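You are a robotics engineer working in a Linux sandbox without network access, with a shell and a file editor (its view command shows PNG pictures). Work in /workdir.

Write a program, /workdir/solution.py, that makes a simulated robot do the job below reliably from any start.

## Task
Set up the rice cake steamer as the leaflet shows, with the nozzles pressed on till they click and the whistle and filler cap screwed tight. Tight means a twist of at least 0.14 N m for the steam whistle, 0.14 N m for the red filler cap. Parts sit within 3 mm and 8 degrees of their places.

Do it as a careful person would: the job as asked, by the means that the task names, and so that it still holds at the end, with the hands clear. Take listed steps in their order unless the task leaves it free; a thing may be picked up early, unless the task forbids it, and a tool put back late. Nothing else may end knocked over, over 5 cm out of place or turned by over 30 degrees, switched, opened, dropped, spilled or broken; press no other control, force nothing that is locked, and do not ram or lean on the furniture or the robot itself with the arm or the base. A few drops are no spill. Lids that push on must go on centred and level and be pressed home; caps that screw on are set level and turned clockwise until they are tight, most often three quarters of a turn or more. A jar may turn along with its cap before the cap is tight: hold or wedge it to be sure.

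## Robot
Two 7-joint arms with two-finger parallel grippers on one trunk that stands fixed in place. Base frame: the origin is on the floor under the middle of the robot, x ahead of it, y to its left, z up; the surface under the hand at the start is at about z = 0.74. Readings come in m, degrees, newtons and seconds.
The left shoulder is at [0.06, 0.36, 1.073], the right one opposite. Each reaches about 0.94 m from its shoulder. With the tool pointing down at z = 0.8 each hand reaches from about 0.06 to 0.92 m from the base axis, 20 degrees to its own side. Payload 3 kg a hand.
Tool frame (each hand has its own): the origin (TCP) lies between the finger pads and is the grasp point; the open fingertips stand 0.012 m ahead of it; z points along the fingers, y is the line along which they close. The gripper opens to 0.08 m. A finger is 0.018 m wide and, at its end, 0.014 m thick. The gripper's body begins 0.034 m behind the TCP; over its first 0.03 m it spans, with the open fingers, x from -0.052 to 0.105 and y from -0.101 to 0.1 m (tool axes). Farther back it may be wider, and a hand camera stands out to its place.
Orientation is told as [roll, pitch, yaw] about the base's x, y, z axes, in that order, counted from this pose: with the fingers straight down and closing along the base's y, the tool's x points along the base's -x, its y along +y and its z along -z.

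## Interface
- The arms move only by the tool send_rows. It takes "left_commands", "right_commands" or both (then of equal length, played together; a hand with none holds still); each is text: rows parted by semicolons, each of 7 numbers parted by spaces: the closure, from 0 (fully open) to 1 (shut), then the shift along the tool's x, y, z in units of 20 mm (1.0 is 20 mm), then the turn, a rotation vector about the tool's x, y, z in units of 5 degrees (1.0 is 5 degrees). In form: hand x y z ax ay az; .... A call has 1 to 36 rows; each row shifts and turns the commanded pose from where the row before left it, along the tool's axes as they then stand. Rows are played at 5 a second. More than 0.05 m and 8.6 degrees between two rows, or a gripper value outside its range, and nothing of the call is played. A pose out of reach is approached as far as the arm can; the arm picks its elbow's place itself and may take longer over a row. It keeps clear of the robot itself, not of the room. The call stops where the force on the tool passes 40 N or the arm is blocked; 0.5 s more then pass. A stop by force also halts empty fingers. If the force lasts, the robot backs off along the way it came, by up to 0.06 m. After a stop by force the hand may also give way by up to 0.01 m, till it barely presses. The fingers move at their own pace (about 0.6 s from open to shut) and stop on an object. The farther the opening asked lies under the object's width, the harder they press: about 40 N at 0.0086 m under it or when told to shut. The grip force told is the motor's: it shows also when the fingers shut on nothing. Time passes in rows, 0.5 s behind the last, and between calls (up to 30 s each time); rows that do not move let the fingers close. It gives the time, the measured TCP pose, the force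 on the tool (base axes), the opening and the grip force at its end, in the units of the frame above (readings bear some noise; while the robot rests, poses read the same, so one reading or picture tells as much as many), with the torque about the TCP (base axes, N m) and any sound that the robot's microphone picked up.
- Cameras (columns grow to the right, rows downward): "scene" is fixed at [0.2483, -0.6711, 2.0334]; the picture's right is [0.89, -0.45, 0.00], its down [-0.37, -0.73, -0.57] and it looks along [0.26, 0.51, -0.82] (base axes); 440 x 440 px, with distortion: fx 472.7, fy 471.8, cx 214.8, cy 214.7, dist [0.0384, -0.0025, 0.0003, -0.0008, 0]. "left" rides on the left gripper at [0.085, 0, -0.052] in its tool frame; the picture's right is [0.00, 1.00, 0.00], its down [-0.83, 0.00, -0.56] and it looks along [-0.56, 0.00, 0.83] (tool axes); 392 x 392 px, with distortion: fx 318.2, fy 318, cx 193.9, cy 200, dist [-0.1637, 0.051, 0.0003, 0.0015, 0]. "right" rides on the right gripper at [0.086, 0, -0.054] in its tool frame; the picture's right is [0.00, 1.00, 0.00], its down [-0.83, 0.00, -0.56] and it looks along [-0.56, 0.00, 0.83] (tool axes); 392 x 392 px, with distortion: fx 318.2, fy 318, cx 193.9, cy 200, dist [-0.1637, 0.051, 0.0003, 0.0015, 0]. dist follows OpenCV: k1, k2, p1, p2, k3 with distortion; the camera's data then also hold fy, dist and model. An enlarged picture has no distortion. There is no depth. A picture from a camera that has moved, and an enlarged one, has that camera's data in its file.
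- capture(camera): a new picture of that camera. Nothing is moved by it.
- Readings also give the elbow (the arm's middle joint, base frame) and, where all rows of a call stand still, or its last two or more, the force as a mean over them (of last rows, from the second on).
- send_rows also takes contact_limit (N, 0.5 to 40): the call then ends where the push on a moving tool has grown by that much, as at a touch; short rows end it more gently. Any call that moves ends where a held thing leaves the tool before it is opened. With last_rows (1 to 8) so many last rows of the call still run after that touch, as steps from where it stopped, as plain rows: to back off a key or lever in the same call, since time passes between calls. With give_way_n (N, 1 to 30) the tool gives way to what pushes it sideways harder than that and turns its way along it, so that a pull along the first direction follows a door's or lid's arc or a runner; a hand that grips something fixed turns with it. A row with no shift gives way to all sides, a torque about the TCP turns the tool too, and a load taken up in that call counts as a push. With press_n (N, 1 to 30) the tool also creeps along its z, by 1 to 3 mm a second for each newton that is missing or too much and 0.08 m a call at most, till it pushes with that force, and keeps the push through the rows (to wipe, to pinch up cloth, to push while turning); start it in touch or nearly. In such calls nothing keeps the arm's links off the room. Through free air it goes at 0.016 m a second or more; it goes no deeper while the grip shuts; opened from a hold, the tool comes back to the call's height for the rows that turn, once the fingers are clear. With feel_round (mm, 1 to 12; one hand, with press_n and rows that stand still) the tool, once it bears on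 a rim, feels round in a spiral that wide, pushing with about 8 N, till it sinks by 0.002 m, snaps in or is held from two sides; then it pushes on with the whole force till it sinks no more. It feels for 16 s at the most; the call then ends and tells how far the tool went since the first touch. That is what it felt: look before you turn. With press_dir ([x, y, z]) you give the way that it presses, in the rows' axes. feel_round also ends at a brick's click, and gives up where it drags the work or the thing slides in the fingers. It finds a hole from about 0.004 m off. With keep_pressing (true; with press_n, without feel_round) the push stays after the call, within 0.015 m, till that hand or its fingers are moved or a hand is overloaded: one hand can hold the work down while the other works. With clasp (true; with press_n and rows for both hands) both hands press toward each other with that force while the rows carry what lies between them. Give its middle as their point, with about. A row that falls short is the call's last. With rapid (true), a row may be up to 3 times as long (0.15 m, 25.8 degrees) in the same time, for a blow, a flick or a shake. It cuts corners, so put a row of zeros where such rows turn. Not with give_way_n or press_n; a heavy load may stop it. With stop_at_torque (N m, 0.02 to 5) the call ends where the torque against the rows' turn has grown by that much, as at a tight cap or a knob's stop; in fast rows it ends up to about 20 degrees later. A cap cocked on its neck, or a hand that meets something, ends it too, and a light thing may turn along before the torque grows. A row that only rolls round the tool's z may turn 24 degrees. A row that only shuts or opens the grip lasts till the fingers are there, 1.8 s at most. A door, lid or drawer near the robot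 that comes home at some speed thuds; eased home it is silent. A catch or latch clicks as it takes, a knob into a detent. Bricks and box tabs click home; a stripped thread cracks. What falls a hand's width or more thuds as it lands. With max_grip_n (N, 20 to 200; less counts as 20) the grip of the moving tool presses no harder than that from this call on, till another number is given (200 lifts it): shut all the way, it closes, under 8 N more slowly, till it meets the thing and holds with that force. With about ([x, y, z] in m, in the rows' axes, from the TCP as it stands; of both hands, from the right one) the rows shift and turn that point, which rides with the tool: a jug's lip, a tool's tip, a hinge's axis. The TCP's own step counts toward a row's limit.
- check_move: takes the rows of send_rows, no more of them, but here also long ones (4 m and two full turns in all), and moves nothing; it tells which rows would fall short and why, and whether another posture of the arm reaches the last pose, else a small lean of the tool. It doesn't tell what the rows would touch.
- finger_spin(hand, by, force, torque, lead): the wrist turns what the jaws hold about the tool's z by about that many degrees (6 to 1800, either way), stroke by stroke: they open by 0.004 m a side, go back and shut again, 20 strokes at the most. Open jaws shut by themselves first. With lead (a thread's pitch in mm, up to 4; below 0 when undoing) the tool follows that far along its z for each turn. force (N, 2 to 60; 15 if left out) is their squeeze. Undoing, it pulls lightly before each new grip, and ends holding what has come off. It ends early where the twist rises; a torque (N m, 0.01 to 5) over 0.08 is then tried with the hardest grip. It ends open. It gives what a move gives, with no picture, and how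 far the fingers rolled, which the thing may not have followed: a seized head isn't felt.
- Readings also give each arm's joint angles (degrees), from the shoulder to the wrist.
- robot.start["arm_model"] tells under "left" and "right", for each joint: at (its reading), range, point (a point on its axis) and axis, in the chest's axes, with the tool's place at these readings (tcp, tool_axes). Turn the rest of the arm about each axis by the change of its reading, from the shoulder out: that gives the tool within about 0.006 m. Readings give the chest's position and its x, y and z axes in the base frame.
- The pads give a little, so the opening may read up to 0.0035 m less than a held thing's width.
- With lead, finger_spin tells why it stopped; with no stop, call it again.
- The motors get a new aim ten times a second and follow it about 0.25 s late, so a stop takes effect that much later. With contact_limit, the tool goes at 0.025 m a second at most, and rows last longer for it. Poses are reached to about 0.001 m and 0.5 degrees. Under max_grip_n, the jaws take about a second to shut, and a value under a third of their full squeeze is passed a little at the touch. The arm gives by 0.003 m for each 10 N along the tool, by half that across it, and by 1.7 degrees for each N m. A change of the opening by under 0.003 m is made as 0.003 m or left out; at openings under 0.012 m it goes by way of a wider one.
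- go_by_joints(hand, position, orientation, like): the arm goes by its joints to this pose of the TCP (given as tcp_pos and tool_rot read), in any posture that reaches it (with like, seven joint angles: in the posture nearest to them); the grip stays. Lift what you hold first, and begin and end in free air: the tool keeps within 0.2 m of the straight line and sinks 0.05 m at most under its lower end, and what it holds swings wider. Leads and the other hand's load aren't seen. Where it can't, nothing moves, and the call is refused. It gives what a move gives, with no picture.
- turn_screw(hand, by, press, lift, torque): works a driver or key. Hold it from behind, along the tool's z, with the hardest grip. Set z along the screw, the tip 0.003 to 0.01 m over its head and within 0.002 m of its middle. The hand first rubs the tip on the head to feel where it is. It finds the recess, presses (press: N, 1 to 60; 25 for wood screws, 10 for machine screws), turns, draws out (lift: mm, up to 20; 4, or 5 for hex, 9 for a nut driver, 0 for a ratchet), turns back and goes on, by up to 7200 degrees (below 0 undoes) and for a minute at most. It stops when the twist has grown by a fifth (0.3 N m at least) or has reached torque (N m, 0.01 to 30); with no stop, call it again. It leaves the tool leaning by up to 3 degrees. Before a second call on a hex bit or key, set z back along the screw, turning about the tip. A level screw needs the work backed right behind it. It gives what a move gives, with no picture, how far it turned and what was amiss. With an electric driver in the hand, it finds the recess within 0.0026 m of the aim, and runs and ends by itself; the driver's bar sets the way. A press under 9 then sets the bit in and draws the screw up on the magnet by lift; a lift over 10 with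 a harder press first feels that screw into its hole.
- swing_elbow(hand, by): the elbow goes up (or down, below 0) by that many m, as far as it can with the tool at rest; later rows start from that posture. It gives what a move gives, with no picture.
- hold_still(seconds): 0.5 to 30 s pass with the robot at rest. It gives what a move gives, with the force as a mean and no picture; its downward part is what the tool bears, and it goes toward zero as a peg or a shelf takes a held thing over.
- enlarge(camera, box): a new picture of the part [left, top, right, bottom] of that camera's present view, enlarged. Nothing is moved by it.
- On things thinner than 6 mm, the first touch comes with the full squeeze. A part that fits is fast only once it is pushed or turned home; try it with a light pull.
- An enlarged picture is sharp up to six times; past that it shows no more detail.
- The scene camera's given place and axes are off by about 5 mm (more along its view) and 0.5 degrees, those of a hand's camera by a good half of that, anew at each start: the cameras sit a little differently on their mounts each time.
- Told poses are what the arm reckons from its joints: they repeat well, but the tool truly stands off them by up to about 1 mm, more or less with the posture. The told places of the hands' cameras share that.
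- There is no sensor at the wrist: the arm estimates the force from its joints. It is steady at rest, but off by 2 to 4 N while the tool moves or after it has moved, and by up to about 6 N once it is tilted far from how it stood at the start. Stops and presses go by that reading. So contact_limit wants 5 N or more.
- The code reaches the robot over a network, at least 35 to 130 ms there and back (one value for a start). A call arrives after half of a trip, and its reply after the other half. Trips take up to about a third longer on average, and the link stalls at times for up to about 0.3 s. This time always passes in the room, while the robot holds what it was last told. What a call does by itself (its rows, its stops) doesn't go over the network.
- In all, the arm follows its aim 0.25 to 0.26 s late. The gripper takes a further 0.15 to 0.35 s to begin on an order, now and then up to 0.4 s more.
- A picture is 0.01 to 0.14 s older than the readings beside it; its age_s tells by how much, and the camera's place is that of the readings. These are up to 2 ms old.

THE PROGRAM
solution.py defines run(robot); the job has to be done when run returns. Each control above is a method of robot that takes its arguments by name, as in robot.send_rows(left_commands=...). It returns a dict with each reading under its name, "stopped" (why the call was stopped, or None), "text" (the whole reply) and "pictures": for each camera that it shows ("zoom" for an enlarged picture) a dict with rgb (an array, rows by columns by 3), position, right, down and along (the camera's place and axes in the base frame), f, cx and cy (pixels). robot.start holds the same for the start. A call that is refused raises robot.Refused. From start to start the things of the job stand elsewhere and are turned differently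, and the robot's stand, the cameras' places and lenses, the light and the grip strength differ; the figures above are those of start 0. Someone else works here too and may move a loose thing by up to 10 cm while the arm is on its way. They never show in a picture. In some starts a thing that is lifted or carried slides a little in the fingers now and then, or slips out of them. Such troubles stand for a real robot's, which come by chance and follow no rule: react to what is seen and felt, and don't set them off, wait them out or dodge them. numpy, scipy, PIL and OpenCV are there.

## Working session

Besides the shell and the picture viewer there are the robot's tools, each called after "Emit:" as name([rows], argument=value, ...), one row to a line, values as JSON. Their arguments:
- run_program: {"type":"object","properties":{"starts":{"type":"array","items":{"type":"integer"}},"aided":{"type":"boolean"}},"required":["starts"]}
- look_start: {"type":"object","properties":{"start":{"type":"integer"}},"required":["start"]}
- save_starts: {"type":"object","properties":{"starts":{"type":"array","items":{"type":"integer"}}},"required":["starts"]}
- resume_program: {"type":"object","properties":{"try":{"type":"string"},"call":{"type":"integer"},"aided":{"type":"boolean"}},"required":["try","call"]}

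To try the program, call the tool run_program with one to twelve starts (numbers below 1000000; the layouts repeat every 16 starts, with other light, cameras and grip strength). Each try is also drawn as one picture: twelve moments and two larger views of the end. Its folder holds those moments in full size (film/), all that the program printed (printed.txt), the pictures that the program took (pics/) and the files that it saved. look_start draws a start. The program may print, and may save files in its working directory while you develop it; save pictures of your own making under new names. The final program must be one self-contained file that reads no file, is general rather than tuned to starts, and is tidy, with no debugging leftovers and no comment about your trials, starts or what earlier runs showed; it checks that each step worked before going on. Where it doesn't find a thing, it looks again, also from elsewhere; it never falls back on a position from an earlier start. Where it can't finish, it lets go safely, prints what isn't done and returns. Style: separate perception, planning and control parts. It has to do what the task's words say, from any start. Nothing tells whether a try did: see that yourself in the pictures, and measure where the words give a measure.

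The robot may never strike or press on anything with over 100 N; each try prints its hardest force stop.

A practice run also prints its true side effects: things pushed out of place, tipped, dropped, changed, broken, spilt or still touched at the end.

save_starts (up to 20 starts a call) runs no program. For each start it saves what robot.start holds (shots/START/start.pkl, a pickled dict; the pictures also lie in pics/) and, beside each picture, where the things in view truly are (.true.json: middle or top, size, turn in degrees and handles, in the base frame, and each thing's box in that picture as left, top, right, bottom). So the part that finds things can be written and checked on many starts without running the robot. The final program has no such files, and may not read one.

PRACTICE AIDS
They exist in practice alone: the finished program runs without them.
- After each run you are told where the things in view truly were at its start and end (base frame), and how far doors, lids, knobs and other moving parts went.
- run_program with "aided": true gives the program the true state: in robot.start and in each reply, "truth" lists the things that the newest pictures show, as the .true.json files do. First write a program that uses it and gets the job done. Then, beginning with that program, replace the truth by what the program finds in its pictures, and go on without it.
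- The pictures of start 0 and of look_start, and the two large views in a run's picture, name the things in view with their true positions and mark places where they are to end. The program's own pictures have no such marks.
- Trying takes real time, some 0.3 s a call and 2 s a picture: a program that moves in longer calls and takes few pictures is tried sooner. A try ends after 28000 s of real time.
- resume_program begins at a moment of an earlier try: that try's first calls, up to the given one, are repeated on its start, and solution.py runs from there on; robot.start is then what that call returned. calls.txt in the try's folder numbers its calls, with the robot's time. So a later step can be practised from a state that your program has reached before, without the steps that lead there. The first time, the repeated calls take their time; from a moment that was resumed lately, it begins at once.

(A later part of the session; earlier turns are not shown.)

```bash
cd /workdir && cat src/30_find.py src/35_scene.py
```

```text
def bodies(things, *left_out):
    return [thing.body for thing in things if thing not in left_out]


def overlaps(part, things):
    """Whether the part's core lies inside one of the things, so that it can't be true."""
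    core = part.kind.shape.middle + 0.4 * (part.kind.shape.corners - part.kind.shape.middle)
    return any(shape.distance(transform(inverse(pose) @ part.pose, core)).min() < 0 for shape, pose in bodies(things))


def find_table(views):
    """The outline of the green table top."""
    points = []
    for view in views:
        green = cv2.morphologyEx(np.uint8(view.has(GREEN)), cv2.MORPH_OPEN, disc(4))
        for contour in cv2.findContours(green, cv2.RETR_EXTERNAL, cv2.CHAIN_APPROX_SIMPLE)[0]:
            if cv2.contourArea(contour) > 0.05 * green.size:
                points.extend(view.at_height(contour[:, 0], TABLE_Z)[:, :2])
    return cv2.convexHull(np.float32(points))[:, 0].astype(float) if points else None


def unblocked(view, others=()):
    blocked = sum(view.outline(*body) for body in [*view.blockers, *others])
    return cv2.dilate(blocked, disc(5)) == 0


def tint_map(tint, views, table, others, height, cell):
    """A grid of places over the table, and whether each has the tint: from -1 (no) over 0 (unseen) to 1 (yes)."""
    corner = table.min(0) - 0.05
    places = corner + cell * np.stack(np.indices(np.int32((np.ptp(table, axis=0) + 0.1) / cell)), -1)
    votes = np.zeros((*places.shape[:2], 2))
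    for view in views:
        pixels = view.project(np.dstack([places, np.full(places.shape[:2], height)]))
        layers = np.dstack([view.has(tint), unblocked(view, others)]).astype(np.uint8)
        tinted, free = np.moveaxis(sample(layers, pixels), 2, 0) * view.inside(pixels)
        votes += np.dstack([tinted * free, free])
    on_table = cv2.fillConvexPoly(np.zeros(places.shape[:2]), np.int32((table - corner) / cell)[:, ::-1].copy(), 1)
    return places, np.float32(on_table * (2 * votes[..., 0] - votes[..., 1]) / (votes[..., 1] + 0.01))


def big_guesses(kind, views, table, others, foot):
    """The poses, with the foot at that height, at which a big thing's top best covers a patch of its tint.

    The leaflet's patch has no end at the back, where its face rises.
    """
    cell, (ahead, half_x, half_y, top) = 4 * MM, np.multiply(kind.face, MM)
    places, patches = tint_map(kind.tint, views, table, others, foot + top, cell)
    offsets = cell * (np.stack(np.indices((121, 121)), -1) - 60)
    best, yaws = np.full(patches.shape, -1.0), np.zeros(patches.shape)
    for yaw in range(0, 360 if kind is LEAFLET else 180, 2):
        local = offsets @ turn(Z, yaw)[:2, :2]
        beyond = (np.abs(local) - (half_x, half_y)).max(2)
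        inside, around = beyond < 0, (beyond > 0) & (beyond < 14 * MM) & ((local[..., 0] < 0) | (kind is not LEAFLET))
        score = cv2.filter2D(patches, -1, inside / inside.sum() - around / around.sum(), borderType=cv2.BORDER_CONSTANT)
        yaws[score > best], best = yaw, np.maximum(best, score)
    for _ in range(3):
        peak = np.unravel_index(best.argmax(), best.shape)
        for yaw in yaws[peak], yaws[peak] + 180:
            yield shift(*places[peak], foot) @ turn(Z, yaw) @ shift(-ahead)
        best[length(places - places[peak]) < 0.06] = -1


def find_big(kind, views, table, others, rests):
    """A big thing that has the height over the table and the tilt of one of the rests, or None."""
    best, sway = Fit(None), 3 if kind is LID else 0
    guesses = (guess @ shift(z=-rest[2, 3]) @ rest
               for rest in rests for guess in big_guesses(kind, views, table, others, TABLE_Z + rest[2, 3]))
    for tried, (guess, search) in enumerate((guess, search) for guess in guesses for search in (14 * MM, 0)):
        fit = fit_edges(kind.shape, guess, views, freedom((9, 9, 0), (0, 0, 3)), search, others, 4 * MM)
        for slack in (8, 5, 3) if tilt_of(guess) > 1 else (3,):
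            fit = fit_edges(kind.shape, fit.pose, views, freedom((3, 3, 3), (sway, sway, 1)), 0, others, slack * MM)
        singly = [fit_edges(kind.shape, fit.pose, [view], freedom((2, 2, 1), (0, 0, 0.3)), 0, others, 3 * MM)
                  for view in views]
        fit.support = sum(each.support * each.count for each in singly) / max(sum(each.count for each in singly), 200)
        best = likeliest([best, fit])
        if best.support > (0.85 if tried < 11 else 0.75):
            break
    return Thing(kind, best.pose) if best.support > 0.55 else None


@dataclass
class Spot:
    """A patch of a view that has the tint of a part."""
    view: View
    pixel: np.ndarray
    area: float
    tints: list


class PartFinder:
    """Accounts for what the views show on the table, part by part."""

    def __init__(self, views, table, things):
        self.views, self.things = views, []
        self.least_sureness = 0.6 - 0.0125 * len(views)     # the more views, the less a part can hide elsewhere
        self.unexplained = {view: unblocked(view) & self.over_table(view, table) for view in views}
        self.patterned = {view: self.patterns_on_lid(view, things) for view in views}
        for thing in things:
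            self.add(thing)

    @staticmethod
    def over_table(view, table):
        places = view.at_height(np.stack(np.indices(view.size[::-1])[::-1], -1)[::8, ::8], TABLE_Z)[..., :2]
        inward = unit(np.roll(table, -1, 0) - table)[:, ::-1] * (-1, 1)
        inside = (places @ inward.T - np.sum(table * inward, 1)).min(2) > 15 * MM
        return cv2.resize(np.uint8(inside), tuple(view.size), interpolation=cv2.INTER_NEAREST) > 0

    @staticmethod
    def patterns_on_lid(view, things):
        """Where the lid's plain top shows edges close together: no tint tells a steel part from it."""
        patterned = np.zeros(view.size[::-1], np.uint8)
        for lid in (thing for thing in things if thing.kind is LID):
            grown = disc(min(4.5 * MM / view.pixel_size(lid.middle), 14))
            plate = cv2.erode(view.outline(Shape(boxes=LID.shape.boxes[0] / MM), lid.pose), grown)
            posts = cv2.dilate(view.outline(Shape(LID.shape.cones / MM), lid.pose), grown)
            edges = cv2.morphologyEx(view.lab[..., 0], cv2.MORPH_GRADIENT, disc(1)) > 4
            patterned = cv2.morphologyEx(edges * plate * (1 - posts), cv2.MORPH_CLOSE, grown)
            patterned = cv2.morphologyEx(patterned, cv2.MORPH_OPEN, grown)
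        return patterned > 0

    def add(self, thing):
        self.things.append(thing)
        for view in self.views:
            covered = cv2.dilate(view.outline(*thing.body), disc(min(3 * MM / view.pixel_size(thing.middle), 12))) > 0
            if thing.kind in BIG_THINGS:
                covered &= ~self.patterned[view]
            self.unexplained[view] &= ~covered if thing.kind is LEAFLET else ~(covered & view.has(thing.kind.tint))

    def spots(self, view):
        tints = {kind.tint for kind in PARTS}
        pixel = view.pixel_size(view.at_height(view.size / 2, TABLE_Z))
        odd = np.uint8(self.unexplained[view] & np.any([view.has(tint) for tint in tints], 0))
        depth = cv2.distanceTransform(cv2.morphologyEx(odd, cv2.MORPH_CLOSE, disc(1.6 * MM / pixel)), cv2.DIST_L2, 5)
        labels = cv2.connectedComponents(np.uint8(depth > 2 * MM / pixel))[1]
        for label, box in enumerate(find_objects(labels), 1):
            patch = labels[box] == label
            if depth[box][patch].max() > 3.5 * MM / pixel:
                middle = np.mean(np.nonzero(patch), 1) + (box[0].start, box[1].start)
                present = [tint for tint in tints if view.has(tint)[box][patch].mean() > 0.2]
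                yield Spot(view, middle[::-1], patch.sum() * pixel ** 2, present)

    def floors_under(self, spot):
        """The heights of the surfaces on which what shows at the spot may rest."""
        floors = [TABLE_Z]
        for thing in (thing for thing in self.things if thing.kind in (LID, RACK, CAP, NOZZLE)):
            top = transform(thing.pose, thing.kind.shape.corners)[:, 2].max()
            if thing.kind.face:
                top = thing.pose[2, 3] + thing.kind.face[3] * MM
            points = np.array([spot.view.at_height(spot.pixel, top + rise) - rise * Z for rise in (0.005, 0.04)])
            near = thing.kind.shape.distance(transform(inverse(thing.pose), points)).min() < 15 * MM
            if near and min(abs(top - floor) for floor in floors) > 8 * MM:
                floors.append(top)
        return floors

    def guesses(self, spot, upright):
        """The upright, or else the tipped, parts whose outlines best cover the spot."""
        guesses = [guess for kind in self.wanted() if kind.tint in spot.tints
                   for floor in self.floors_under(spot) for tilt in kind.rests if (tilt == 0) == upright
                   for guess in self.best_bearings(spot, kind, shift(z=floor) @ resting(kind.shape, tilt))]
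        guesses.sort(key=lambda guess: -guess[0])
        return [thing for score, thing in guesses[:8] if score > 0.4 * guesses[0][0] > 0]

    def best_bearings(self, spot, kind, rest):
        """The scores and parts for the two turns of the resting part that best cover the spot."""
        view, height = spot.view, transform(rest, kind.shape.middle)[2]
        centre = view.at_height(spot.pixel, height)
        pixel = view.pixel_size(centre)
        half, play = int(1.3 * kind.shape.radius / pixel), int((0.7 * kind.shape.radius + 8 * MM) / pixel)
        corner = np.int32(spot.pixel) - half
        tinted, free, green = self.windows(view, kind, corner - play, 2 * (half + play))
        evidence, tried = np.float32(tinted * free - 0.4 * green - 0.15), []
        for bearing in range(0, 360, 15) if 1 < tilt_of(rest) < 179 else (0,):
            pose = shift(*centre[:2]) @ turn(Z, bearing) @ rest
            outline = np.float32(view.outline(kind.shape, pose, corner, 2 * half))
            _, score, _, place = cv2.minMaxLoc(cv2.matchTemplate(evidence, outline, cv2.TM_CCORR))
            pose = shift(*view.at_height(spot.pixel + place - play, height) - centre) @ pose
            if kind.shape.dots:
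                shifts = 0.8 * MM * np.array(list(itertools.product(range(-8, 9), range(-8, 9), [0])))
                dots = dottedness(kind.shape, pose, view, shifts)
                score *= 0.3 + dots.max()
                pose = shift(*shifts[dots.argmax()]) @ pose if dots.max() > 0.6 else pose
            tried.append((score, Thing(kind, pose)))
        scores = np.array([score for score, _ in tried])
        peaks = np.flatnonzero(scores >= np.max([np.roll(scores, step) for step in (-2, -1, 1, 2)], 0))
        return [tried[i] for i in peaks[np.argsort(-scores[peaks])][:2]]

    def windows(self, view, kind, corner, size):
        """In a square of the view: the pixels of the part's tint, the unexplained ones, and the table's."""
        return [cv2.warpAffine(mask.view(np.uint8), np.c_[np.eye(2), -corner], (size, size), flags=cv2.INTER_NEAREST)
                for mask in (view.has(kind.tint), self.unexplained[view], view.has(GREEN))]

    def likeness(self, kind, fit, view):
        """How much the view looks like the part at the fitted pose, from 0 to 1."""
        middle = transform(fit.pose, kind.shape.middle)
        pixel = view.pixel_size(middle)
        half = int((1.3 * kind.shape.radius + 5 * MM) / pixel)
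        corner = np.int32(view.project(middle)) - half
        tinted, free, green = self.windows(view, kind, corner, 2 * half)
        away = cv2.distanceTransform(1 - view.outline(kind.shape, fit.pose, corner, 2 * half), cv2.DIST_L2, 3)
        inside, around = away == 0, (away > 1.5) & (away < 1.5 + 3 * MM / pixel)
        coloured = min(((tinted * free)[inside].sum() + 5) / (0.3 * free[inside].sum() + 5), 1)
        filled = (1 - green[inside].mean()) * coloured * fit.count / (fit.count + 5)
        dots = 0.55 + 0.6 * dottedness(kind.shape, fit.pose, view)[0] if kind.shape.dots else 1
        return np.sqrt(fit.support * filled) * (1 - (tinted * free)[around].mean()) * dots

    def confirm(self, guess, first):
        """Fits a part, guessed from one view, to all the views. Gives how sure that is, and the part."""
        def fitted(pose, view, spin=0):
            """The fit that looks most like the part, as a shiny one shows edges that are none."""
            tries = [fit_edges(kind.shape, pose, [view], freedom((4, 4, 0), (0, 0, spin)), search * MM, others, slack * MM)
                     for search, slack in ((6, 2), (0, 2), (0, 0.7))]
            return max(tries, key=lambda fit: self.likeness(kind, fit, view))

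        kind, others = guess.kind, bodies(self.things)
        fits = {first: fitted(guess.pose, first, 10)}
        found = Thing(kind, fits[first].pose)
        if fits[first].count < 15 or self.likeness(kind, fits[first], first) < 0.35:
            return 0, found
        for view in self.views:
            if view is not first and view.shows(found.middle[None], others, 20)[0]:
                fits[view] = fitted(found.pose, view)
        normal, pull, rays = np.outer(Z, Z) / 4, np.zeros(3), []
        for view, fit in fits.items():
            ray = unit(found.middle - view.eye)
            rays.append((np.eye(3) - np.outer(ray, ray), fit.pose[:3, 3] - found.pose[:3, 3]))
            normal, pull = normal + rays[-1][0], pull + rays[-1][0] @ rays[-1][1]
        move = np.linalg.solve(normal, pull)
        scatter = np.mean([length(across @ (offset - move)) ** 2 for across, offset in rays]) / (8 * MM) ** 2
        likeness = np.average([self.likeness(kind, fit, view) for view, fit in fits.items()],
                              weights=[fit.count for fit in fits.values()])
        if abs(move[2]) < 4 * MM:
            move = np.linalg.solve(normal[:2, :2], pull[:2])
        return likeness * np.exp(-scatter), Thing(kind, shift(*move) @ found.pose)

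    def sureness(self, guess):
        """Like confirm, for a part that is expected at a place; it starts from the nearest view that shows it."""
        for view in sorted(self.views, key=lambda view: view.pixel_size(guess.middle)):
            if len(Trace(*guess.body, view, bodies(self.things)).points) >= 15:
                return self.confirm(guess, view)
        return 0, guess

    def wanted(self):
        return [kind for kind in PARTS if sum(thing.kind is kind for thing in self.things) < len(kind.seats)]

    def pusher_stands(self):
        """The poses in which the pusher may stand in the rack, or lean in the lid's tube."""
        for thing in self.things:
            if thing.kind is RACK:
                yield from (thing.pose @ shift(x * MM, 0, 4 * MM) for x in RACK_HOLES)
            if thing.kind is LID and thing.bottom > TABLE_Z + 0.05:
                yield from leanings(thing.pose @ shift(*np.multiply(PUSHER.seats[0], MM)))

    def find(self):
        """The parts that show besides the known things."""
        known = len(self.things)
        stands = [self.sureness(Thing(PUSHER, pose)) for pose in self.pusher_stands() if PUSHER in self.wanted()]
        sureness, pusher = max(stands, key=lambda each: each[0], default=(0, None))
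        if sureness > 0.7:
            self.add(pusher)
        while self.wanted() and self.explain_spots():
            pass
        return self.things[known:]

    def explain_spots(self):
        """Adds the parts that the spots surely are, and then the likeliest others. Tells whether there were any."""
        before, doubtful = len(self.things), []
        spots = [spot for view in self.views for spot in self.spots(view)]
        for spot in sorted(spots, key=lambda spot: (not spot.view.inside(spot.pixel, 40), -spot.area)):
            ray = spot.view.ray(spot.pixel)
            if any(length(np.cross(ray, thing.middle - spot.view.eye)) < 0.8 * thing.kind.shape.radius
                   for thing in self.things[before:]):
                continue
            for guess in (guess for upright in (True, False) for guess in self.guesses(spot, upright)):
                sureness, part = self.confirm(guess, spot.view)
                if sureness > 0.8 and not overlaps(part, self.things):
                    self.add(part)
                    break
                doubtful.append((sureness + 0.04 * (tilt_of(part.pose) < 1), part))
        sure = len(self.things)
        for sureness, part in sorted(doubtful, key=lambda each: -each[0]):
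            alone = all(length(part.middle - other.middle) > 0.05 for other in self.things[sure:])
            possible = part.kind in self.wanted() and not overlaps(part, self.things)
            if sureness > self.least_sureness and alone and possible:
                self.add(part)
        return len(self.things) > before
class Scene:
    """What is known of the table and of the things on it."""

    def __init__(self):
        self.table = None
        self.things = []
        self.mounted = {}       # (kind, seat): the thing that sits there
        self.fast = set()       # those of them that need no more pressing or screwing
        self.first_seen = {}    # kind: where its middle was

    def the(self, kind):
        return next((thing for thing in self.things if thing.kind is kind), None)

    def steamer(self):
        return [self.the(BOILER), *self.mounted.values()]

    def loose(self, *kinds):
        return [thing for thing in self.things if thing.kind in kinds and thing not in self.steamer()]

    def place(self, kind, seat):
        return self.the(BOILER if kind is LID else LID).pose @ shift(*np.multiply(seat, MM))

    def bearer(self, kind, seat):
        """The thing that a part goes onto."""
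        nozzle = self.mounted.get((NOZZLE, (*seat[:2], FOOT)))
        return self.the(BOILER) if kind is LID else nozzle or self.the(LID)

    def ready(self, kind, seat):
        """Whether all that lies under the seat is in place."""
        under = [step for step in STEPS[:STEPS.index((kind, seat))] if step[0] is LID or step[1][:2] == seat[:2]]
        return all(map(self.done, under))

    def covered(self, kind, seat):
        return any(step in self.mounted and step[1][:2] == seat[:2] for step in STEPS[STEPS.index((kind, seat)) + 1:])

    def done(self, step):
        return self.mounted.get(step) in self.fast

    def mount(self, thing, seat, fast):
        self.mounted[thing.kind, seat] = thing
        self.things += [thing] * (thing not in self.things)
        if fast:
            self.fast.add(thing)

    def topmost(self, thing):
        """The loose part that lies on the thing, or else the thing itself."""
        for other in self.loose(*PARTS):
            gap = thing.kind.shape.distance(transform(inverse(thing.pose) @ other.pose, other.kind.shape.corners)).min()
            if other.bottom > thing.bottom + 5 * MM and gap < 5 * MM:
                return other
        return thing

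    def move(self, thing, pose):
        """Notes a thing's new pose. What belongs to the steamer slides as one."""
        if thing not in self.steamer():
            thing.pose = pose
            return
        spin = turn(Z, heading(pose[:3, 0]) - heading(thing.pose[:3, 0]))
        change = shift(*pose[:2, 3]) @ spin @ shift(*-thing.pose[:2, 3])
        for each in self.steamer():
            each.pose = change @ each.pose

    def glimpse(self, thing, pose):
        """Notes a pose that was seen from afar: not its height, and for the steamer only a clear change."""
        if thing.bottom < TABLE_Z + 3 * MM:
            pose = shift(z=TABLE_Z - Thing(thing.kind, pose).bottom) @ pose
        else:
            pose = shift(z=thing.pose[2, 3] - pose[2, 3]) @ pose
        if thing not in self.mounted.values():
            thing.pose = pose
        elif length(transform(pose - thing.pose, thing.kind.shape.corners)[:, :2]).max() > 5 * MM:
            self.move(thing, pose)

    def missing(self):
        return [kind for kind in (*BIG_THINGS, *PARTS)
                if sum(thing.kind is kind for thing in self.things) < max(len(kind.seats), 1)]

    def survey(self, views):
        """Finds all things anew in views of the whole table."""
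        self.table = find_table(views) if self.table is None else self.table
        if self.table is None:
            return
        found = self.find_steamer(views) if self.mounted else []
        for kind in 2 * BIG_THINGS:     # twice, as each shows more clearly once its neighbours are known
            if not any(thing.kind is kind for thing in found):
                rests = LID_RESTS if kind is LID else [np.eye(4)]
                found += filter(None, [find_big(kind, views, self.table, bodies(found), rests)])
        boiler, self.things = self.the(BOILER), found
        if boiler and not self.the(BOILER) and self.the(LID) and self.the(LID).bottom > TABLE_Z + 0.05:
            found.append(boiler)        # hidden under the lid
        self.things = found + PartFinder(views, self.table, found).find()
        for thing in self.things:
            self.glimpse(thing, thing.pose)
            self.first_seen.setdefault(thing.kind, thing.middle)

    def find_steamer(self, views):
        lid = self.the(LID)
        fit = locate(lid, views, bodies(self.steamer(), lid))
        seen = fit if fit.support > 0.5 else find_big(LID, views, self.table, [], [shift(z=LID.seats[0][2] * MM)])
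        if seen:
            self.glimpse(lid, seen.pose)
        return self.steamer()

    def refresh(self, view):
        """Corrects the places of the things in a near view. Gives those that are not where they were."""
        gone = []
        for thing in [self.the(LID), *self.loose(RACK, *PARTS)] + [self.the(BOILER)] * (not self.mounted):
            others = bodies(self.things, thing)
            if Trace(*thing.body, view, others).share > 0.7:
                fit = locate(thing, [view], others)
                if fit.support > 0.35:
                    self.glimpse(thing, fit.pose)
                else:
                    gone.append(thing)
        return gone
```

```bash
cd /workdir && cat src/40_reach.py src/42_plan.py
```

```text
# ======================================================================================================
# Planning
# ======================================================================================================

class Chain:
    """The kinematics of one arm."""
    EASY_POSTURE = np.array([0, 20, 0, 115, 0, 45, 0.0])

    def __init__(self, start, side):
        model = start['arm_model'][side]
        chest, tool = shift(*start['chest position']), shift(*model['tcp'])
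        chest[:3, :3], tool[:3, :3] = np.transpose(start['chest axes']), np.transpose(model['tool_axes'])
        self.tool = chest @ tool
        self.points = transform(chest, model['point'])
        self.axes = unit(np.array(model['axis']) @ chest[:3, :3].T)
        self.zero = np.array(model['at'])
        self.low, self.high = np.transpose(model['range'])
        self.shoulder = self.points[0]
        self.sense = -np.sign(self.axes[0, 2])
        self.other_hand = next(pose[:2, 3] for other, pose in PARKED.items() if other != side)

    def forward(self, angles):
        """For rows of joint angles: the tool's poses, and the joints' places and axes."""
        frames = np.tile(np.eye(4), (len(angles), 1, 1))
        step, points, axes = frames.copy(), [], []
        for point, axis, angle in zip(self.points, self.axes, np.radians(angles - self.zero).T):
            points.append(frames[:, :3, :3] @ point + frames[:, :3, 3])
            axes.append(frames[:, :3, :3] @ axis)
            step[:, :3, :3] = Rotation.from_rotvec(angle[:, None] * axis).as_matrix()
            step[:, :3, 3] = point - step[:, :3, :3] @ point
            frames = frames @ step
        return frames @ self.tool, np.stack(points, 1), np.stack(axes, 1)

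    def lean_and_yaw(self, pose):
        """The tool's lean from straight down (a rotation vector), and its yaw within the wrist's travel."""
        lean = unit(np.cross(-Z, pose[:3, 2])) * np.radians(angle_between(-Z, pose[:3, 2]))
        yaw = heading(-Rotation.from_rotvec(-lean).apply(pose[:3, 0]))
        middle = heading(pose[:3, 3] - self.shoulder) + self.sense * (self.low[6] + self.high[6]) / 2
        return lean, middle + wrap(yaw - middle)

    def postures(self, poses):
        """For each pose: the joint angles that reach it with the elbow up (nan if none do), and the middles of the
        balls that then cover the wrist and the forearm, which bulges toward the other arm."""
        easy = np.tile(self.EASY_POSTURE, (len(poses), 1))
        for row, pose in zip(easy, poses):
            bearing = heading(pose[:3, 3] - self.shoulder)
            row[[0, 6]] = self.sense * np.array([-bearing, self.lean_and_yaw(pose)[1] - bearing])
        angles = easy.copy()
        for _ in range(18):
            tools, points, axes = self.forward(angles)
            spin = Rotation.from_matrix(poses[:, :3, :3] @ tools[:, :3, :3].transpose(0, 2, 1)).as_rotvec()
            error = np.c_[poses[:, :3, 3] - tools[:, :3, 3], 0.3 * spin]
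            slopes = np.concatenate([np.cross(axes, tools[:, None, :3, 3] - points), 0.3 * axes], 2)
            normal = slopes.transpose(0, 2, 1) @ slopes + (1e-4 + 0.02 * length(error))[:, None, None] * np.eye(6)
            step = np.degrees(slopes @ np.linalg.solve(normal, error[..., None]))[..., 0]
            angles += step / np.maximum(1, np.abs(step).max(1, keepdims=True) / 25)
        angles[length(error) > 0.5 * MM] = np.nan
        elbow, wrist, bulge = points[:, 3], points[:, 4], -0.075 * self.sense * axes[:, 5]
        balls = [wrist + share * (elbow - wrist) + out * bulge for share in (0, 0.15, 0.3, 0.5) for out in (0, 1)]
        balls.append((wrist + tools[:, :3, 3] - 0.207 * tools[:, :3, 2]) / 2)
        return angles, np.stack(balls, 1)

    def between(self, start, end, step=0.045, turn_step=8.0):
        """Poses along a straight line, turning the way round that the wrist can follow."""
        (lean0, yaw0), (lean1, yaw1) = self.lean_and_yaw(start), self.lean_and_yaw(end)
        turned = abs(yaw1 - yaw0) + np.degrees(length(lean1 - lean0))
        count = 1 + int(max(length(end[:3, 3] - start[:3, 3]) / step, turned / turn_step))
        return [nudged(turn(Z, yaw0 + s * (yaw1 - yaw0)) @ FINGERS_DOWN,
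                       np.r_[start[:3, 3] + s * (end[:3, 3] - start[:3, 3]), lean0 + s * (lean1 - lean0)])
                for s in np.arange(1, count + 1) / count]


class Relief:
    """The heights of all that stands on the table. What lies over them can be reached from straight above."""
    CORNER, CELLS = np.array([-0.1, -1.0]), (1400, 2100)
    MARGINS = (1, 2, 4, 7, 12)      # mm of room to the side, as the cells are 1 mm wide

    def __init__(self, table, things):
        heights = np.full(self.CELLS, 1000, np.int16)
        cv2.fillConvexPoly(heights, self.polygon(table), 0)
        cv2.polylines(heights, [self.polygon(table)], True, 0, 260)
        heights[:int((table[:, 0].min() - self.CORNER[0]) / MM)] = 0
        hulls = [transform(thing.pose, hull) for thing in things for hull in thing.kind.shape.hulls]
        for hull in sorted(hulls, key=lambda hull: hull[:, 2].max()):
            cv2.fillConvexPoly(heights, self.polygon(hull), round((hull[:, 2].max() - TABLE_Z) / MM))
        self.table = table
        self.layers = [cv2.dilate(heights, disc(margin)) for margin in self.MARGINS]

    def polygon(self, points):
        return cv2.convexHull(np.int32(np.rint((points[:, :2] - self.CORNER) / MM))[:, ::-1].copy())

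    def height_over(self, points, layer=-1):
        cells = np.clip(np.rint((points[..., :2] - self.CORNER) / MM).astype(int), 0, np.subtract(self.CELLS, 1))
        return points[..., 2] - TABLE_Z - MM * self.layers[layer][cells[..., 0], cells[..., 1]]

    def room(self, points):
        """How many mm the points could go to any side without meeting something."""
        for layer in reversed(range(len(self.MARGINS))):
            points = points[self.height_over(points, layer) < 0]
            if not len(points):
                return self.MARGINS[layer]
        return 0

    def free_spots(self, chains, radius, count=5):
        """The best places on the table for a thing of that radius: roomy ones that both arms reach with ease."""
        free = np.uint8(self.layers[0][::10, ::10] == 0)
        free &= cv2.fillConvexPoly(np.zeros_like(free), self.polygon(self.table) // 10, 1)
        room = cv2.distanceTransform(free, cv2.DIST_L2, 5) * 10 * MM
        places = self.CORNER + np.stack(np.indices(room.shape), -1) * 10 * MM
        arms = sum(np.abs(length(places - chain.shoulder[:2]) - 0.53) < 0.2 for chain in chains)
        worth = (np.minimum(room, radius + 0.1) + 0.1 * places[..., 0] + 0.08 * arms) * (arms > 0) * (room > 0.04)
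        spots = []
        while len(spots) < count and worth.max() > 0:
            spots.append(places.reshape(-1, 2)[worth.argmax()])
            worth[length(places - spots[-1]) < 0.08] = 0
        return spots


@functools.lru_cache(maxsize=32)
def hand_points(opening):
    return np.vstack([Shape(boxes=finger_boxes(opening)).surface(3 * MM), GRIPPER_BODY.surface(9 * MM)])


def arm_points(balls):
    return np.vstack(balls[:, None] + WRIST_BALL)


def pose_costs(chains, relief, poses, openings):
    """How awkward it is for each arm (rows) to bring its hand down to each pose (columns); inf where it can't."""
    costs = np.full((len(chains), len(poses)), np.inf)
    rooms = [relief.room(transform(pose, points[::16])) and relief.room(transform(pose, points))
             for pose, points in zip(poses, map(hand_points, np.broadcast_to(openings, len(poses))))]
    clear = np.flatnonzero(rooms)
    for row, chain in zip(costs, chains) if len(clear) else ():
        for i, angles, balls in zip(clear, *chain.postures(np.array(poses)[clear])):
            spare = min(np.min(angles - chain.low), np.min(chain.high - angles), angles[3] - 25)
            lean = angle_between(poses[i][:3, 2], -Z)
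            apart = length(np.vstack([balls, poses[i][:3, 3]])[:, :2] - chain.other_hand).min()
            if spare > 12 and balls[0, 0] > 0.18 and lean < 76 and apart > 0.22:
                room = min(rooms[i], relief.room(arm_points(balls)))
                row[i] = 12 / room + 25 / spare + lean / 12 if room else np.inf
    return costs


def route(chain, relief, start, end, points, step=0.045):
    """Tool poses up from the start, over all that is between and down to the end, for a tool with these points."""
    across = [start, *chain.between(start, end, step / 3.1, 2.6)]
    needed = [pose[2, 3] + 0.025 - relief.height_over(np.vstack([transform(pose, points), arm_points(balls)])).min()
              for pose, balls in zip(across, chain.postures(np.array(across))[1])]
    needed = np.minimum(needed, TABLE_Z + 0.45)
    needed = np.maximum(maximum_filter1d(needed, 11, mode='nearest'), [pose[2, 3] for pose in across])
    heights = np.minimum(np.maximum.accumulate(needed), np.maximum.accumulate(needed[::-1])[::-1])
    raised = [shift(z=height - pose[2, 3]) @ pose for pose, height in zip(across, heights)]
    stops = [start, *raised[:-1:3], raised[-1], end]
    return [pose for a, b in zip(stops, stops[1:]) if not np.allclose(a, b) for pose in chain.between(a, b, step)]
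@dataclass
class Grasp:
    tool: np.ndarray
    hold: np.ndarray    # the thing's pose in the tool's frame
    width: float        # of the thing between the shut pads
    opening: float      # of the fingers on their way down
    cost: float
    side: str = ''


@dataclass
class Transfer:
    thing: Thing = None
    grasp: Grasp = None
    goals: tuple = ()   # the thing's poses that would do, the easiest first
    cost: float = np.inf
    ending: str = 'set down'    # or 'mount', or 'slide' for a thing that is not lifted


PLAY = 9 * MM       # how much wider than a thing the fingers open
SPINS = range(0, 360, 15)
# Ever more thorough searches for a grasp. Each tries turns round the thing, leans of the hand, shifts (mm) of
# the pads off the thing's axis, and slopes of the line along which the fingers close.
SEARCHES = ((SPINS, (0, -8, 8, -16, 16, -26, 26, -38, 38, 46, 54), (0,), (0,)),
            (np.arange(0, 360, 7.5), range(-40, 56, 5), (0, -3.5, 3.5), (0,)),
            (np.arange(0, 360, 7.5), range(-30, 51, 8), (0, -3.5, 3.5), (-8, 8)))


def tool_at(point, closing, lean, offset, width, floor):
    """The tool with its pads round the point, or as near as the floor lets the fingertips."""
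    up = unit(Z - closing * closing[2])
    tool = shift(*point)
    tool[:3, :3] = np.c_[np.cross(closing, up), closing, up]
    tool = tool @ FINGERS_DOWN @ shift(offset * MM) @ turn(Y, lean) @ shift(z=-PAD_MIDDLE)
    lowest = tool[2, 3] - np.abs(tool[2, :3]) @ (9 * MM, (width + PLAY) / 2 + 14 * MM, 12.3 * MM)
    return shift(z=max(floor + 2.5 * MM - lowest, 0)) @ tool


def grip_lines(thing, spins):
    """The level lines along which the fingers can close on the thing: across its axis, or from end to end.

    Each is (the thing's pose, spun to match; point; direction; width; cost).
    """
    kind, pose = thing.kind, thing.pose
    level = np.cross(Z, pose[:3, 2])
    if length(level) > 0.1 and kind is not LID:
        spins = heading(level @ pose[:3, :3]) + np.array([-90, 90])
    for spin in spins:
        spun = pose @ shift(*np.multiply(kind.grip_axis, MM)) @ turn(Z, spin)
        for rank, (height, width) in enumerate(np.multiply(kind.grips, MM)):
            cost = 2 * abs(np.sin(np.radians(spin))) if kind is LID else rank
            yield pose if kind is LID else spun, transform(spun, height * Z), spun[:3, 1], width, cost
        along = np.cross(spun[:3, 1], Z)
        ends = (transform(pose, kind.shape.corners) - thing.middle) @ along
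        if abs(tilt_of(pose) - 90) < 12 and np.ptp(ends) + PLAY < FULL_OPENING + 2 * MM:
            middle = thing.middle + along * (ends.min() + ends.max()) / 2
            for angle in (0, -45, 45) if kind.bore else (0,):       # a hollow part is held by its wall
                wall = transform(turn(along, angle), (kind.bore[0] + 1 if kind.bore else 0) * MM * Z)
                yield spun, middle + wall, along, round(np.ptp(ends), 4), 3 + abs(angle) / 45


def grasps(thing, spins=SPINS, leans=(0,), offsets=(0,), slopes=(0,)):
    """The ways to take the thing, with the hand leaning about the line along which its fingers close.

    On a lying rod they may close aslant, as they swing it square.
    """
    shape = thing.kind.shape
    surface = transform(thing.pose, shape.surface(3 * MM))
    floor = thing.bottom
    for line, lean, offset in itertools.product(grip_lines(thing, spins), leans, offsets):
        pose, point, closing, width, cost = line
        tool, opening = tool_at(point, closing, lean, offset, width, floor), min(width + PLAY, FULL_OPENING)
        hold = inverse(tool) @ pose
        if point[2] < floor + 4.5 * MM or not hand_clears(thing.kind, tuple(np.round(hold, 4).flat), width):
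            continue
        rod = tilt_of(pose) > 75 and shape.radius > 1.6 * width
        for slant, slope in itertools.product((0, -20, 20, -35, 35, -50, 50) if rod else (0,), slopes):
            if slant or slope:
                skewed = unit(transform(turn(Z, slant), closing) + np.radians(slope) * Z)
                tool = tool_at(point, skewed, lean, offset, width, floor)
                near = transform(inverse(tool), surface)
                reach = np.abs(near[np.abs(near @ np.cross(tool[2, :3], Y)) < 16 * MM, 1]).max()
                opening = np.ceil((2 * reach + PLAY) / 0.002) * 0.002
            if opening <= FULL_OPENING and pads_cover(transform(inverse(tool), surface), width):
                yield Grasp(tool, hold, width, opening, cost + abs(slant) / 9 + abs(offset) / 3 + abs(slope) / 2)


def pads_cover(points, width):
    """Whether a thing with these points (in the tool's frame) has its full width well inside the pads' edges."""
    inside = points[(np.abs(points[:, 0]) < 7 * MM) & (np.abs(points[:, 2] - 2.5 * MM) < 5.7 * MM), 1]
    return len(inside) > 0 and np.ptp(inside) > 0.9 * width


@functools.lru_cache(maxsize=256)
def hand_clears(kind, hold, width):
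    """Whether the hand touches the thing that it holds with nothing but its pads."""
    points = transform(inverse(np.reshape(hold, (4, 4))), hand_points(width + 2 * MM))
    near = length(points - kind.shape.middle) < kind.shape.radius + 5 * MM
    return np.all(kind.shape.distance(points[near]) > 0.5 * MM)


def come_to_rest(kind, pose):
    """The pose that a thing takes when it is let go on the table in this one."""
    if tilt_of(pose) <= kind.sway + 1:
        return shift(*pose[:2, 3], TABLE_Z) @ turn(Z, heading(pose[:3, 0]))
    settling = min((rest - tilt_of(pose) for rest in kind.rests), key=abs)
    pose = nudged(pose, np.r_[0, 0, 0, np.radians(settling) * unit(np.cross(Z, pose[:3, 2]))])
    return shift(z=TABLE_Z - Thing(kind, pose).bottom) @ pose


def cheapest(choices, default=Transfer()):
    return min(choices, key=lambda choice: choice.cost, default=default)


class Planner:
    """Chooses what is carried next, by which hand and in which grasp."""
    EASY = 4.5      # the cost up to which a grasp needs no second thought
    DETOUR = 3      # the cost of setting something down on the way
    LONG_WAY = 30   # the cost of a way to the seat that needs more than one such detour
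    SLIDE = 0.03    # how far the steamer is slid to make room
    DROP = 6 * MM   # how far over the table a low thing may be let go, if the fingertips touch first

    def __init__(self, chains, scene):
        self.chains, self.scene = chains, scene
        self.shunned = []       # tool poses that have led to trouble

    def costs(self, sides, relief, poses, openings):
        """The poses' costs for each of the arms, raised where a like pose has led to trouble."""
        alike = [sum(np.allclose(pose, other, atol=(0.35, 0.35, 0.35, 0.015)) for other in self.shunned)
                 for pose in poses]
        return pose_costs([self.chains[side] for side in sides], relief, poses, openings) + 1.5 * np.array(alike)

    def relief(self, *left_out):
        return Relief(self.scene.table, [thing for thing in self.scene.things if thing not in left_out])

    def picks(self, thing, relief):
        """The grasps that an arm has room for, the easiest first."""
        picks = []
        for search in SEARCHES:
            options = list(grasps(thing, *search))
            costs = self.costs(self.chains, relief, [g.tool for g in options], [g.opening for g in options])
            picks += [replace(grasp, side=side, cost=grasp.cost + cost) for side, row in zip(self.chains, costs)
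                      for grasp, cost in zip(options, row) if cost < np.inf]
            if sum(pick.cost < self.EASY or search is not SEARCHES[0] for pick in picks) > 3:
                break
        return sorted(picks, key=lambda pick: pick.cost)

    def put(self, thing, grasp, goals, relief):
        """The transfer of a thing that is held in this grasp."""
        tools = [goal @ inverse(grasp.hold) for goal in goals]
        costs = self.costs([grasp.side], relief, tools, grasp.width + PLAY)[0]
        return Transfer(thing, grasp, [goals[i] for i in np.argsort(costs)], grasp.cost + costs.min(initial=np.inf))

    def transfer(self, thing, picks, goals, relief):
        """The easiest way to bring a thing to one of the goals."""
        best, tried = Transfer(), set()
        for grasp in itertools.takewhile(lambda grasp: grasp.cost + 1 < best.cost, picks):
            hold = (grasp.side, *np.round(grasp.hold, 3).flat)
            if hold not in tried:
                tried.add(hold)
                best = cheapest([best, self.put(thing, grasp, goals, relief)])
        return best

    def grasp_in_place(self, kind, pose, relief):
        """The easiest grasp from straight above of a part on its seat, or None."""
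        options = [grasp for grasp in grasps(Thing(kind, pose)) if not grasp.cost]
        costs = self.costs(self.chains, relief, [g.tool for g in options], options[0].opening)
        return cheapest([replace(grasp, side=side, cost=cost) for side, row in zip(self.chains, costs)
                         for grasp, cost in zip(options, row) if cost < np.inf], None)

    def first_in_reach(self, side, poses, opening, *left_out):
        costs = pose_costs([self.chains[side]], self.relief(*left_out), poses, opening)[0]
        return next((pose for pose, cost in zip(poses, costs) if cost < np.inf), poses[-1])

    def vantage(self, grasp):
        """A pose from which the hand's camera overlooks the place of the grasp: a high, upright one if that can be."""
        yaw = self.chains[grasp.side].lean_and_yaw(grasp.tool)[1]
        upright = shift(*grasp.tool[:3, 3]) @ turn(Z, yaw) @ FINGERS_DOWN
        poses = [shift(z=height) @ pose for height in (0.16, 0.11, 0.06) for pose in (upright, grasp.tool)]
        return self.first_in_reach(grasp.side, poses, FULL_OPENING)

    def hover(self, thing, grasp, tool):
        """A pose over that of the tool, from which the camera sees both the held part and its seat."""
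        poses = [shift(*-back * tool[:2, 2], (thing.kind.sinks + 35) * MM) @ tool for back in (0.05, 0)]
        return self.first_in_reach(grasp.side, poses, grasp.width, thing)

    def over_steamer(self):
        """The arm and the pose from which a hand's camera looks down on all the seats."""
        lid = self.scene.the(LID).pose
        poses = [lid @ turn(Z, spin) @ shift(0.04, 0, 0.27) @ turn(Y, 20) @ FINGERS_DOWN for spin in SPINS]
        costs = self.costs(self.chains, self.relief(), poses, FULL_OPENING)
        arm, best = np.unravel_index(costs.argmin(), costs.shape)
        return list(self.chains)[arm], poses[best]

    def seat_goals(self, kind, seat):
        """The poses of a part on its seat. The lid goes on so that its two threads can be reached."""
        place = self.scene.place(kind, seat)
        if kind is not LID:
            return [place @ turn(Z, spin) for spin in SPINS]
        goals, relief = [place, place @ turn(Z, 180)], self.relief(self.scene.the(LID))
        return [goal for goal in goals
                if all(self.grasp_in_place(part, goal @ shift(*np.multiply(part.seats[0], MM)), relief)
                       for part in (CAP, WHISTLE))] or goals

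    def table_goals(self, kind, tilt, relief):
        """Poses of a tilted thing at free places. A thing that stays lying is laid so that it can be stood up."""
        rest = shift(z=TABLE_Z + self.DROP * (kind is CAP or abs(tilt) > kind.sway)) @ resting(kind.shape, tilt)
        spots, surface = relief.free_spots(self.chains.values(), kind.shape.radius), kind.shape.surface(6 * MM)
        goals = [shift(*spot) @ turn(Z, bearing) @ rest for spot in spots for bearing in SPINS[::2]]
        goals = [goal for goal in goals if relief.room(transform(goal, surface) + MM * Z) > 7]
        righting = [grasp for grasp in grasps(Thing(kind, rest), leans=(-26,)) if grasp.hold[2, 2] < 0.2]
        if abs(tilt) <= kind.sway or not goals or not righting:
            return goals
        grasp = min(righting, key=lambda grasp: grasp.cost + grasp.hold[2, 2])
        tools = [goal @ inverse(rest) @ grasp.tool for goal in goals]
        costs = self.costs(self.chains, relief, tools, grasp.opening).min(0)
        return [goal for goal, cost in zip(goals, costs) if cost <= costs.min() + 1]

    def staging(self, thing, picks, relief):
        """A transfer to a free place on the table, where the thing then stands as nearly upright as can be."""
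        kind = thing.kind
        standing = [np.linspace(-kind.sway, kind.sway, 5 if kind.sway > 20 else 3)] if kind.sway else []
        lying = [(-tilt, tilt) for rest in kind.rests[1:] for tilt in (rest, rest + 8)]
        for tilts in standing + lying if picks else ():
            options = [self.transfer(thing, picks, self.table_goals(kind, tilt, relief), relief) for tilt in tilts]
            best = cheapest(replace(option, cost=option.cost + 2 * bool(tilt)) for option, tilt in zip(options, tilts))
            if best.thing:
                return best
        return Transfer()

    def laying_down(self, thing, grasp):
        """A transfer of a held thing to the table: as for staging if the hand can do that, else at any tilt."""
        relief = self.relief(thing)
        best = self.staging(thing, [grasp], relief)
        return best if best.thing else cheapest(
            self.transfer(thing, [grasp], self.table_goals(thing.kind, tilt, relief), relief) for tilt in SPINS)

    def relief_round(self, thing, seat, *ignored):
        """The relief for bringing a thing to the seat. The fingers may touch the nozzle that it goes onto."""
        bearer = self.scene.bearer(thing.kind, seat)
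        return self.relief(thing, *ignored, bearer if bearer.kind is NOZZLE else None)

    def mounting(self, thing, grasp, seat):
        """The transfer of a held part to its seat."""
        return self.put(thing, grasp, self.seat_goals(thing.kind, seat), self.relief_round(thing, seat))

    def toward_seat(self, thing, seat, ignored=()):
        """The first transfer on the thing's easiest way to the seat, with the cost of the whole way.

        A lying part with two like ends is stood up first, so that it can be seen which end is up.
        """
        kind, relief = thing.kind, self.relief_round(thing, seat, *ignored)
        picks, goals = self.picks(thing, relief), self.seat_goals(kind, seat)
        doubtful = kind.bore and tilt_of(thing.pose) > 45
        direct = Transfer() if doubtful else replace(self.transfer(thing, picks, goals, relief), ending='mount')
        staging = Transfer() if direct.cost < 2 * self.EASY else self.staging(thing, picks, relief)
        if staging.thing:
            staged = Thing(kind, come_to_rest(kind, staging.goals[0]))
            onward = self.transfer(staged, self.picks(staged, relief), goals, relief).cost
            righted = tilt_of(staged.pose) < tilt_of(thing.pose) - 20
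            freed = length(staged.middle - thing.middle) > 0.05
            staging.cost += self.DETOUR + min(onward, self.LONG_WAY + (0 if righted else 10 if freed else np.inf))
        return cheapest([direct, staging])

    def clearing(self, thing, seat):
        """A transfer that takes one of the parts which hem the thing in to a free place. The pusher goes last."""
        near = [other for other in self.scene.loose(*PARTS) if 0 < length(other.middle - thing.middle) < 0.5]
        for movable in [other for other in near if other.kind is not PUSHER], near:
            while movable and (wish := self.toward_seat(thing, seat, movable)).thing:
                limb = self.limb_points(wish.grasp)
                in_way = [other for other in movable if Relief(self.scene.table, [other]).room(limb) < 7]
                transfer = cheapest(map(self.aside, in_way))
                if transfer.thing or not in_way:
                    return replace(transfer, cost=transfer.cost + self.DETOUR + wish.cost)
                movable = [other for other in movable if other not in in_way]
        return Transfer()

    def limb_points(self, grasp):
        balls = self.chains[grasp.side].postures(grasp.tool[None])[1][0]
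        return np.vstack([transform(grasp.tool, hand_points(grasp.opening)), arm_points(balls)])

    def aside(self, thing):
        thing = self.scene.topmost(thing)
        relief = self.relief(thing)
        return self.staging(thing, self.picks(thing, relief), relief)

    def sliding(self, thing):
        """A transfer that slides the steamer, by the lid's knob, a little away from a thing that it hems in."""
        scene = self.scene
        lid, boiler, relief = scene.the(LID), scene.the(BOILER), self.relief(thing, *scene.steamer())
        walls = transform(boiler.pose, BOILER.shape.surface(6 * MM))
        if not scene.mounted or thing.bottom > lid.bottom or length(walls - thing.middle).min() > 0.1:
            return Transfer()
        away = heading(walls[length(walls - thing.middle).argmin()] - thing.middle)
        moves = [shift(*transform(turn(Z, away + aside), self.SLIDE * X)) for aside in (0, -25, 25, -50, 50)]
        goals = [move @ lid.pose for move in moves if relief.room(transform(move, walls) + 3 * MM * Z) > 1
                 and length(transform(move, boiler.middle) - scene.first_seen[BOILER]) < 1.4 * self.SLIDE]
        return replace(self.transfer(lid, self.picks(lid, self.relief(lid)), goals[:1], relief), ending='slide')

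    def next_transfer(self, things, seat):
        """What to carry next so that one of the things gets to the seat. What lies loose on the lid goes first."""
        strays = [thing for thing in self.scene.loose(*PARTS) if thing.bottom > TABLE_Z + 0.06]
        best = cheapest(self.toward_seat(stray, seat) if stray.kind is things[0].kind else self.aside(stray)
                        for stray in strays)
        if best.thing:
            return best
        bare = [thing for thing in things if self.scene.topmost(thing) is thing]
        best = cheapest(self.toward_seat(thing, seat) for thing in bare) if bare else self.aside(things[0])
        if best.cost > self.LONG_WAY or best.grasp.cost > self.EASY + self.DETOUR:
            best = cheapest([best, *(self.clearing(thing, seat) for thing in bare)])
        return best if best.thing else self.sliding(things[0])


def post(x, y, lean, yaw=0):
    return shift(x, y, TABLE_Z + 0.43) @ turn(Z, yaw) @ turn(Y, lean) @ FINGERS_DOWN


# Tool poses from which the hands' cameras see the whole table between them, and where an idle hand waits.
LOOKOUTS = {'left': [post(0.48, 0.24, 30), post(0.67, 0.22, 15), post(0.68, 0.54, 15), post(0.48, 0.55, 30)],
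            'right': [post(0.48, -0.08, 30), post(0.65, -0.10, 15), post(0.68, -0.40, 15), post(0.48, -0.40, 30)]}
OTHER_LOOKOUTS = {
    'left': [post(0.36, 0.30, 32), post(0.76, 0.34, 0), post(0.72, 0.62, 0, 25), post(0.45, 0.66, 30, 30)],
    'right': [post(0.36, -0.05, 32), post(0.66, 0.02, 0), post(0.76, -0.28, 0), post(0.38, -0.35, 32, -20)]}
PARKED = {'left': post(0.36, 0.50, 10), 'right': post(0.36, -0.40, 10)}
```

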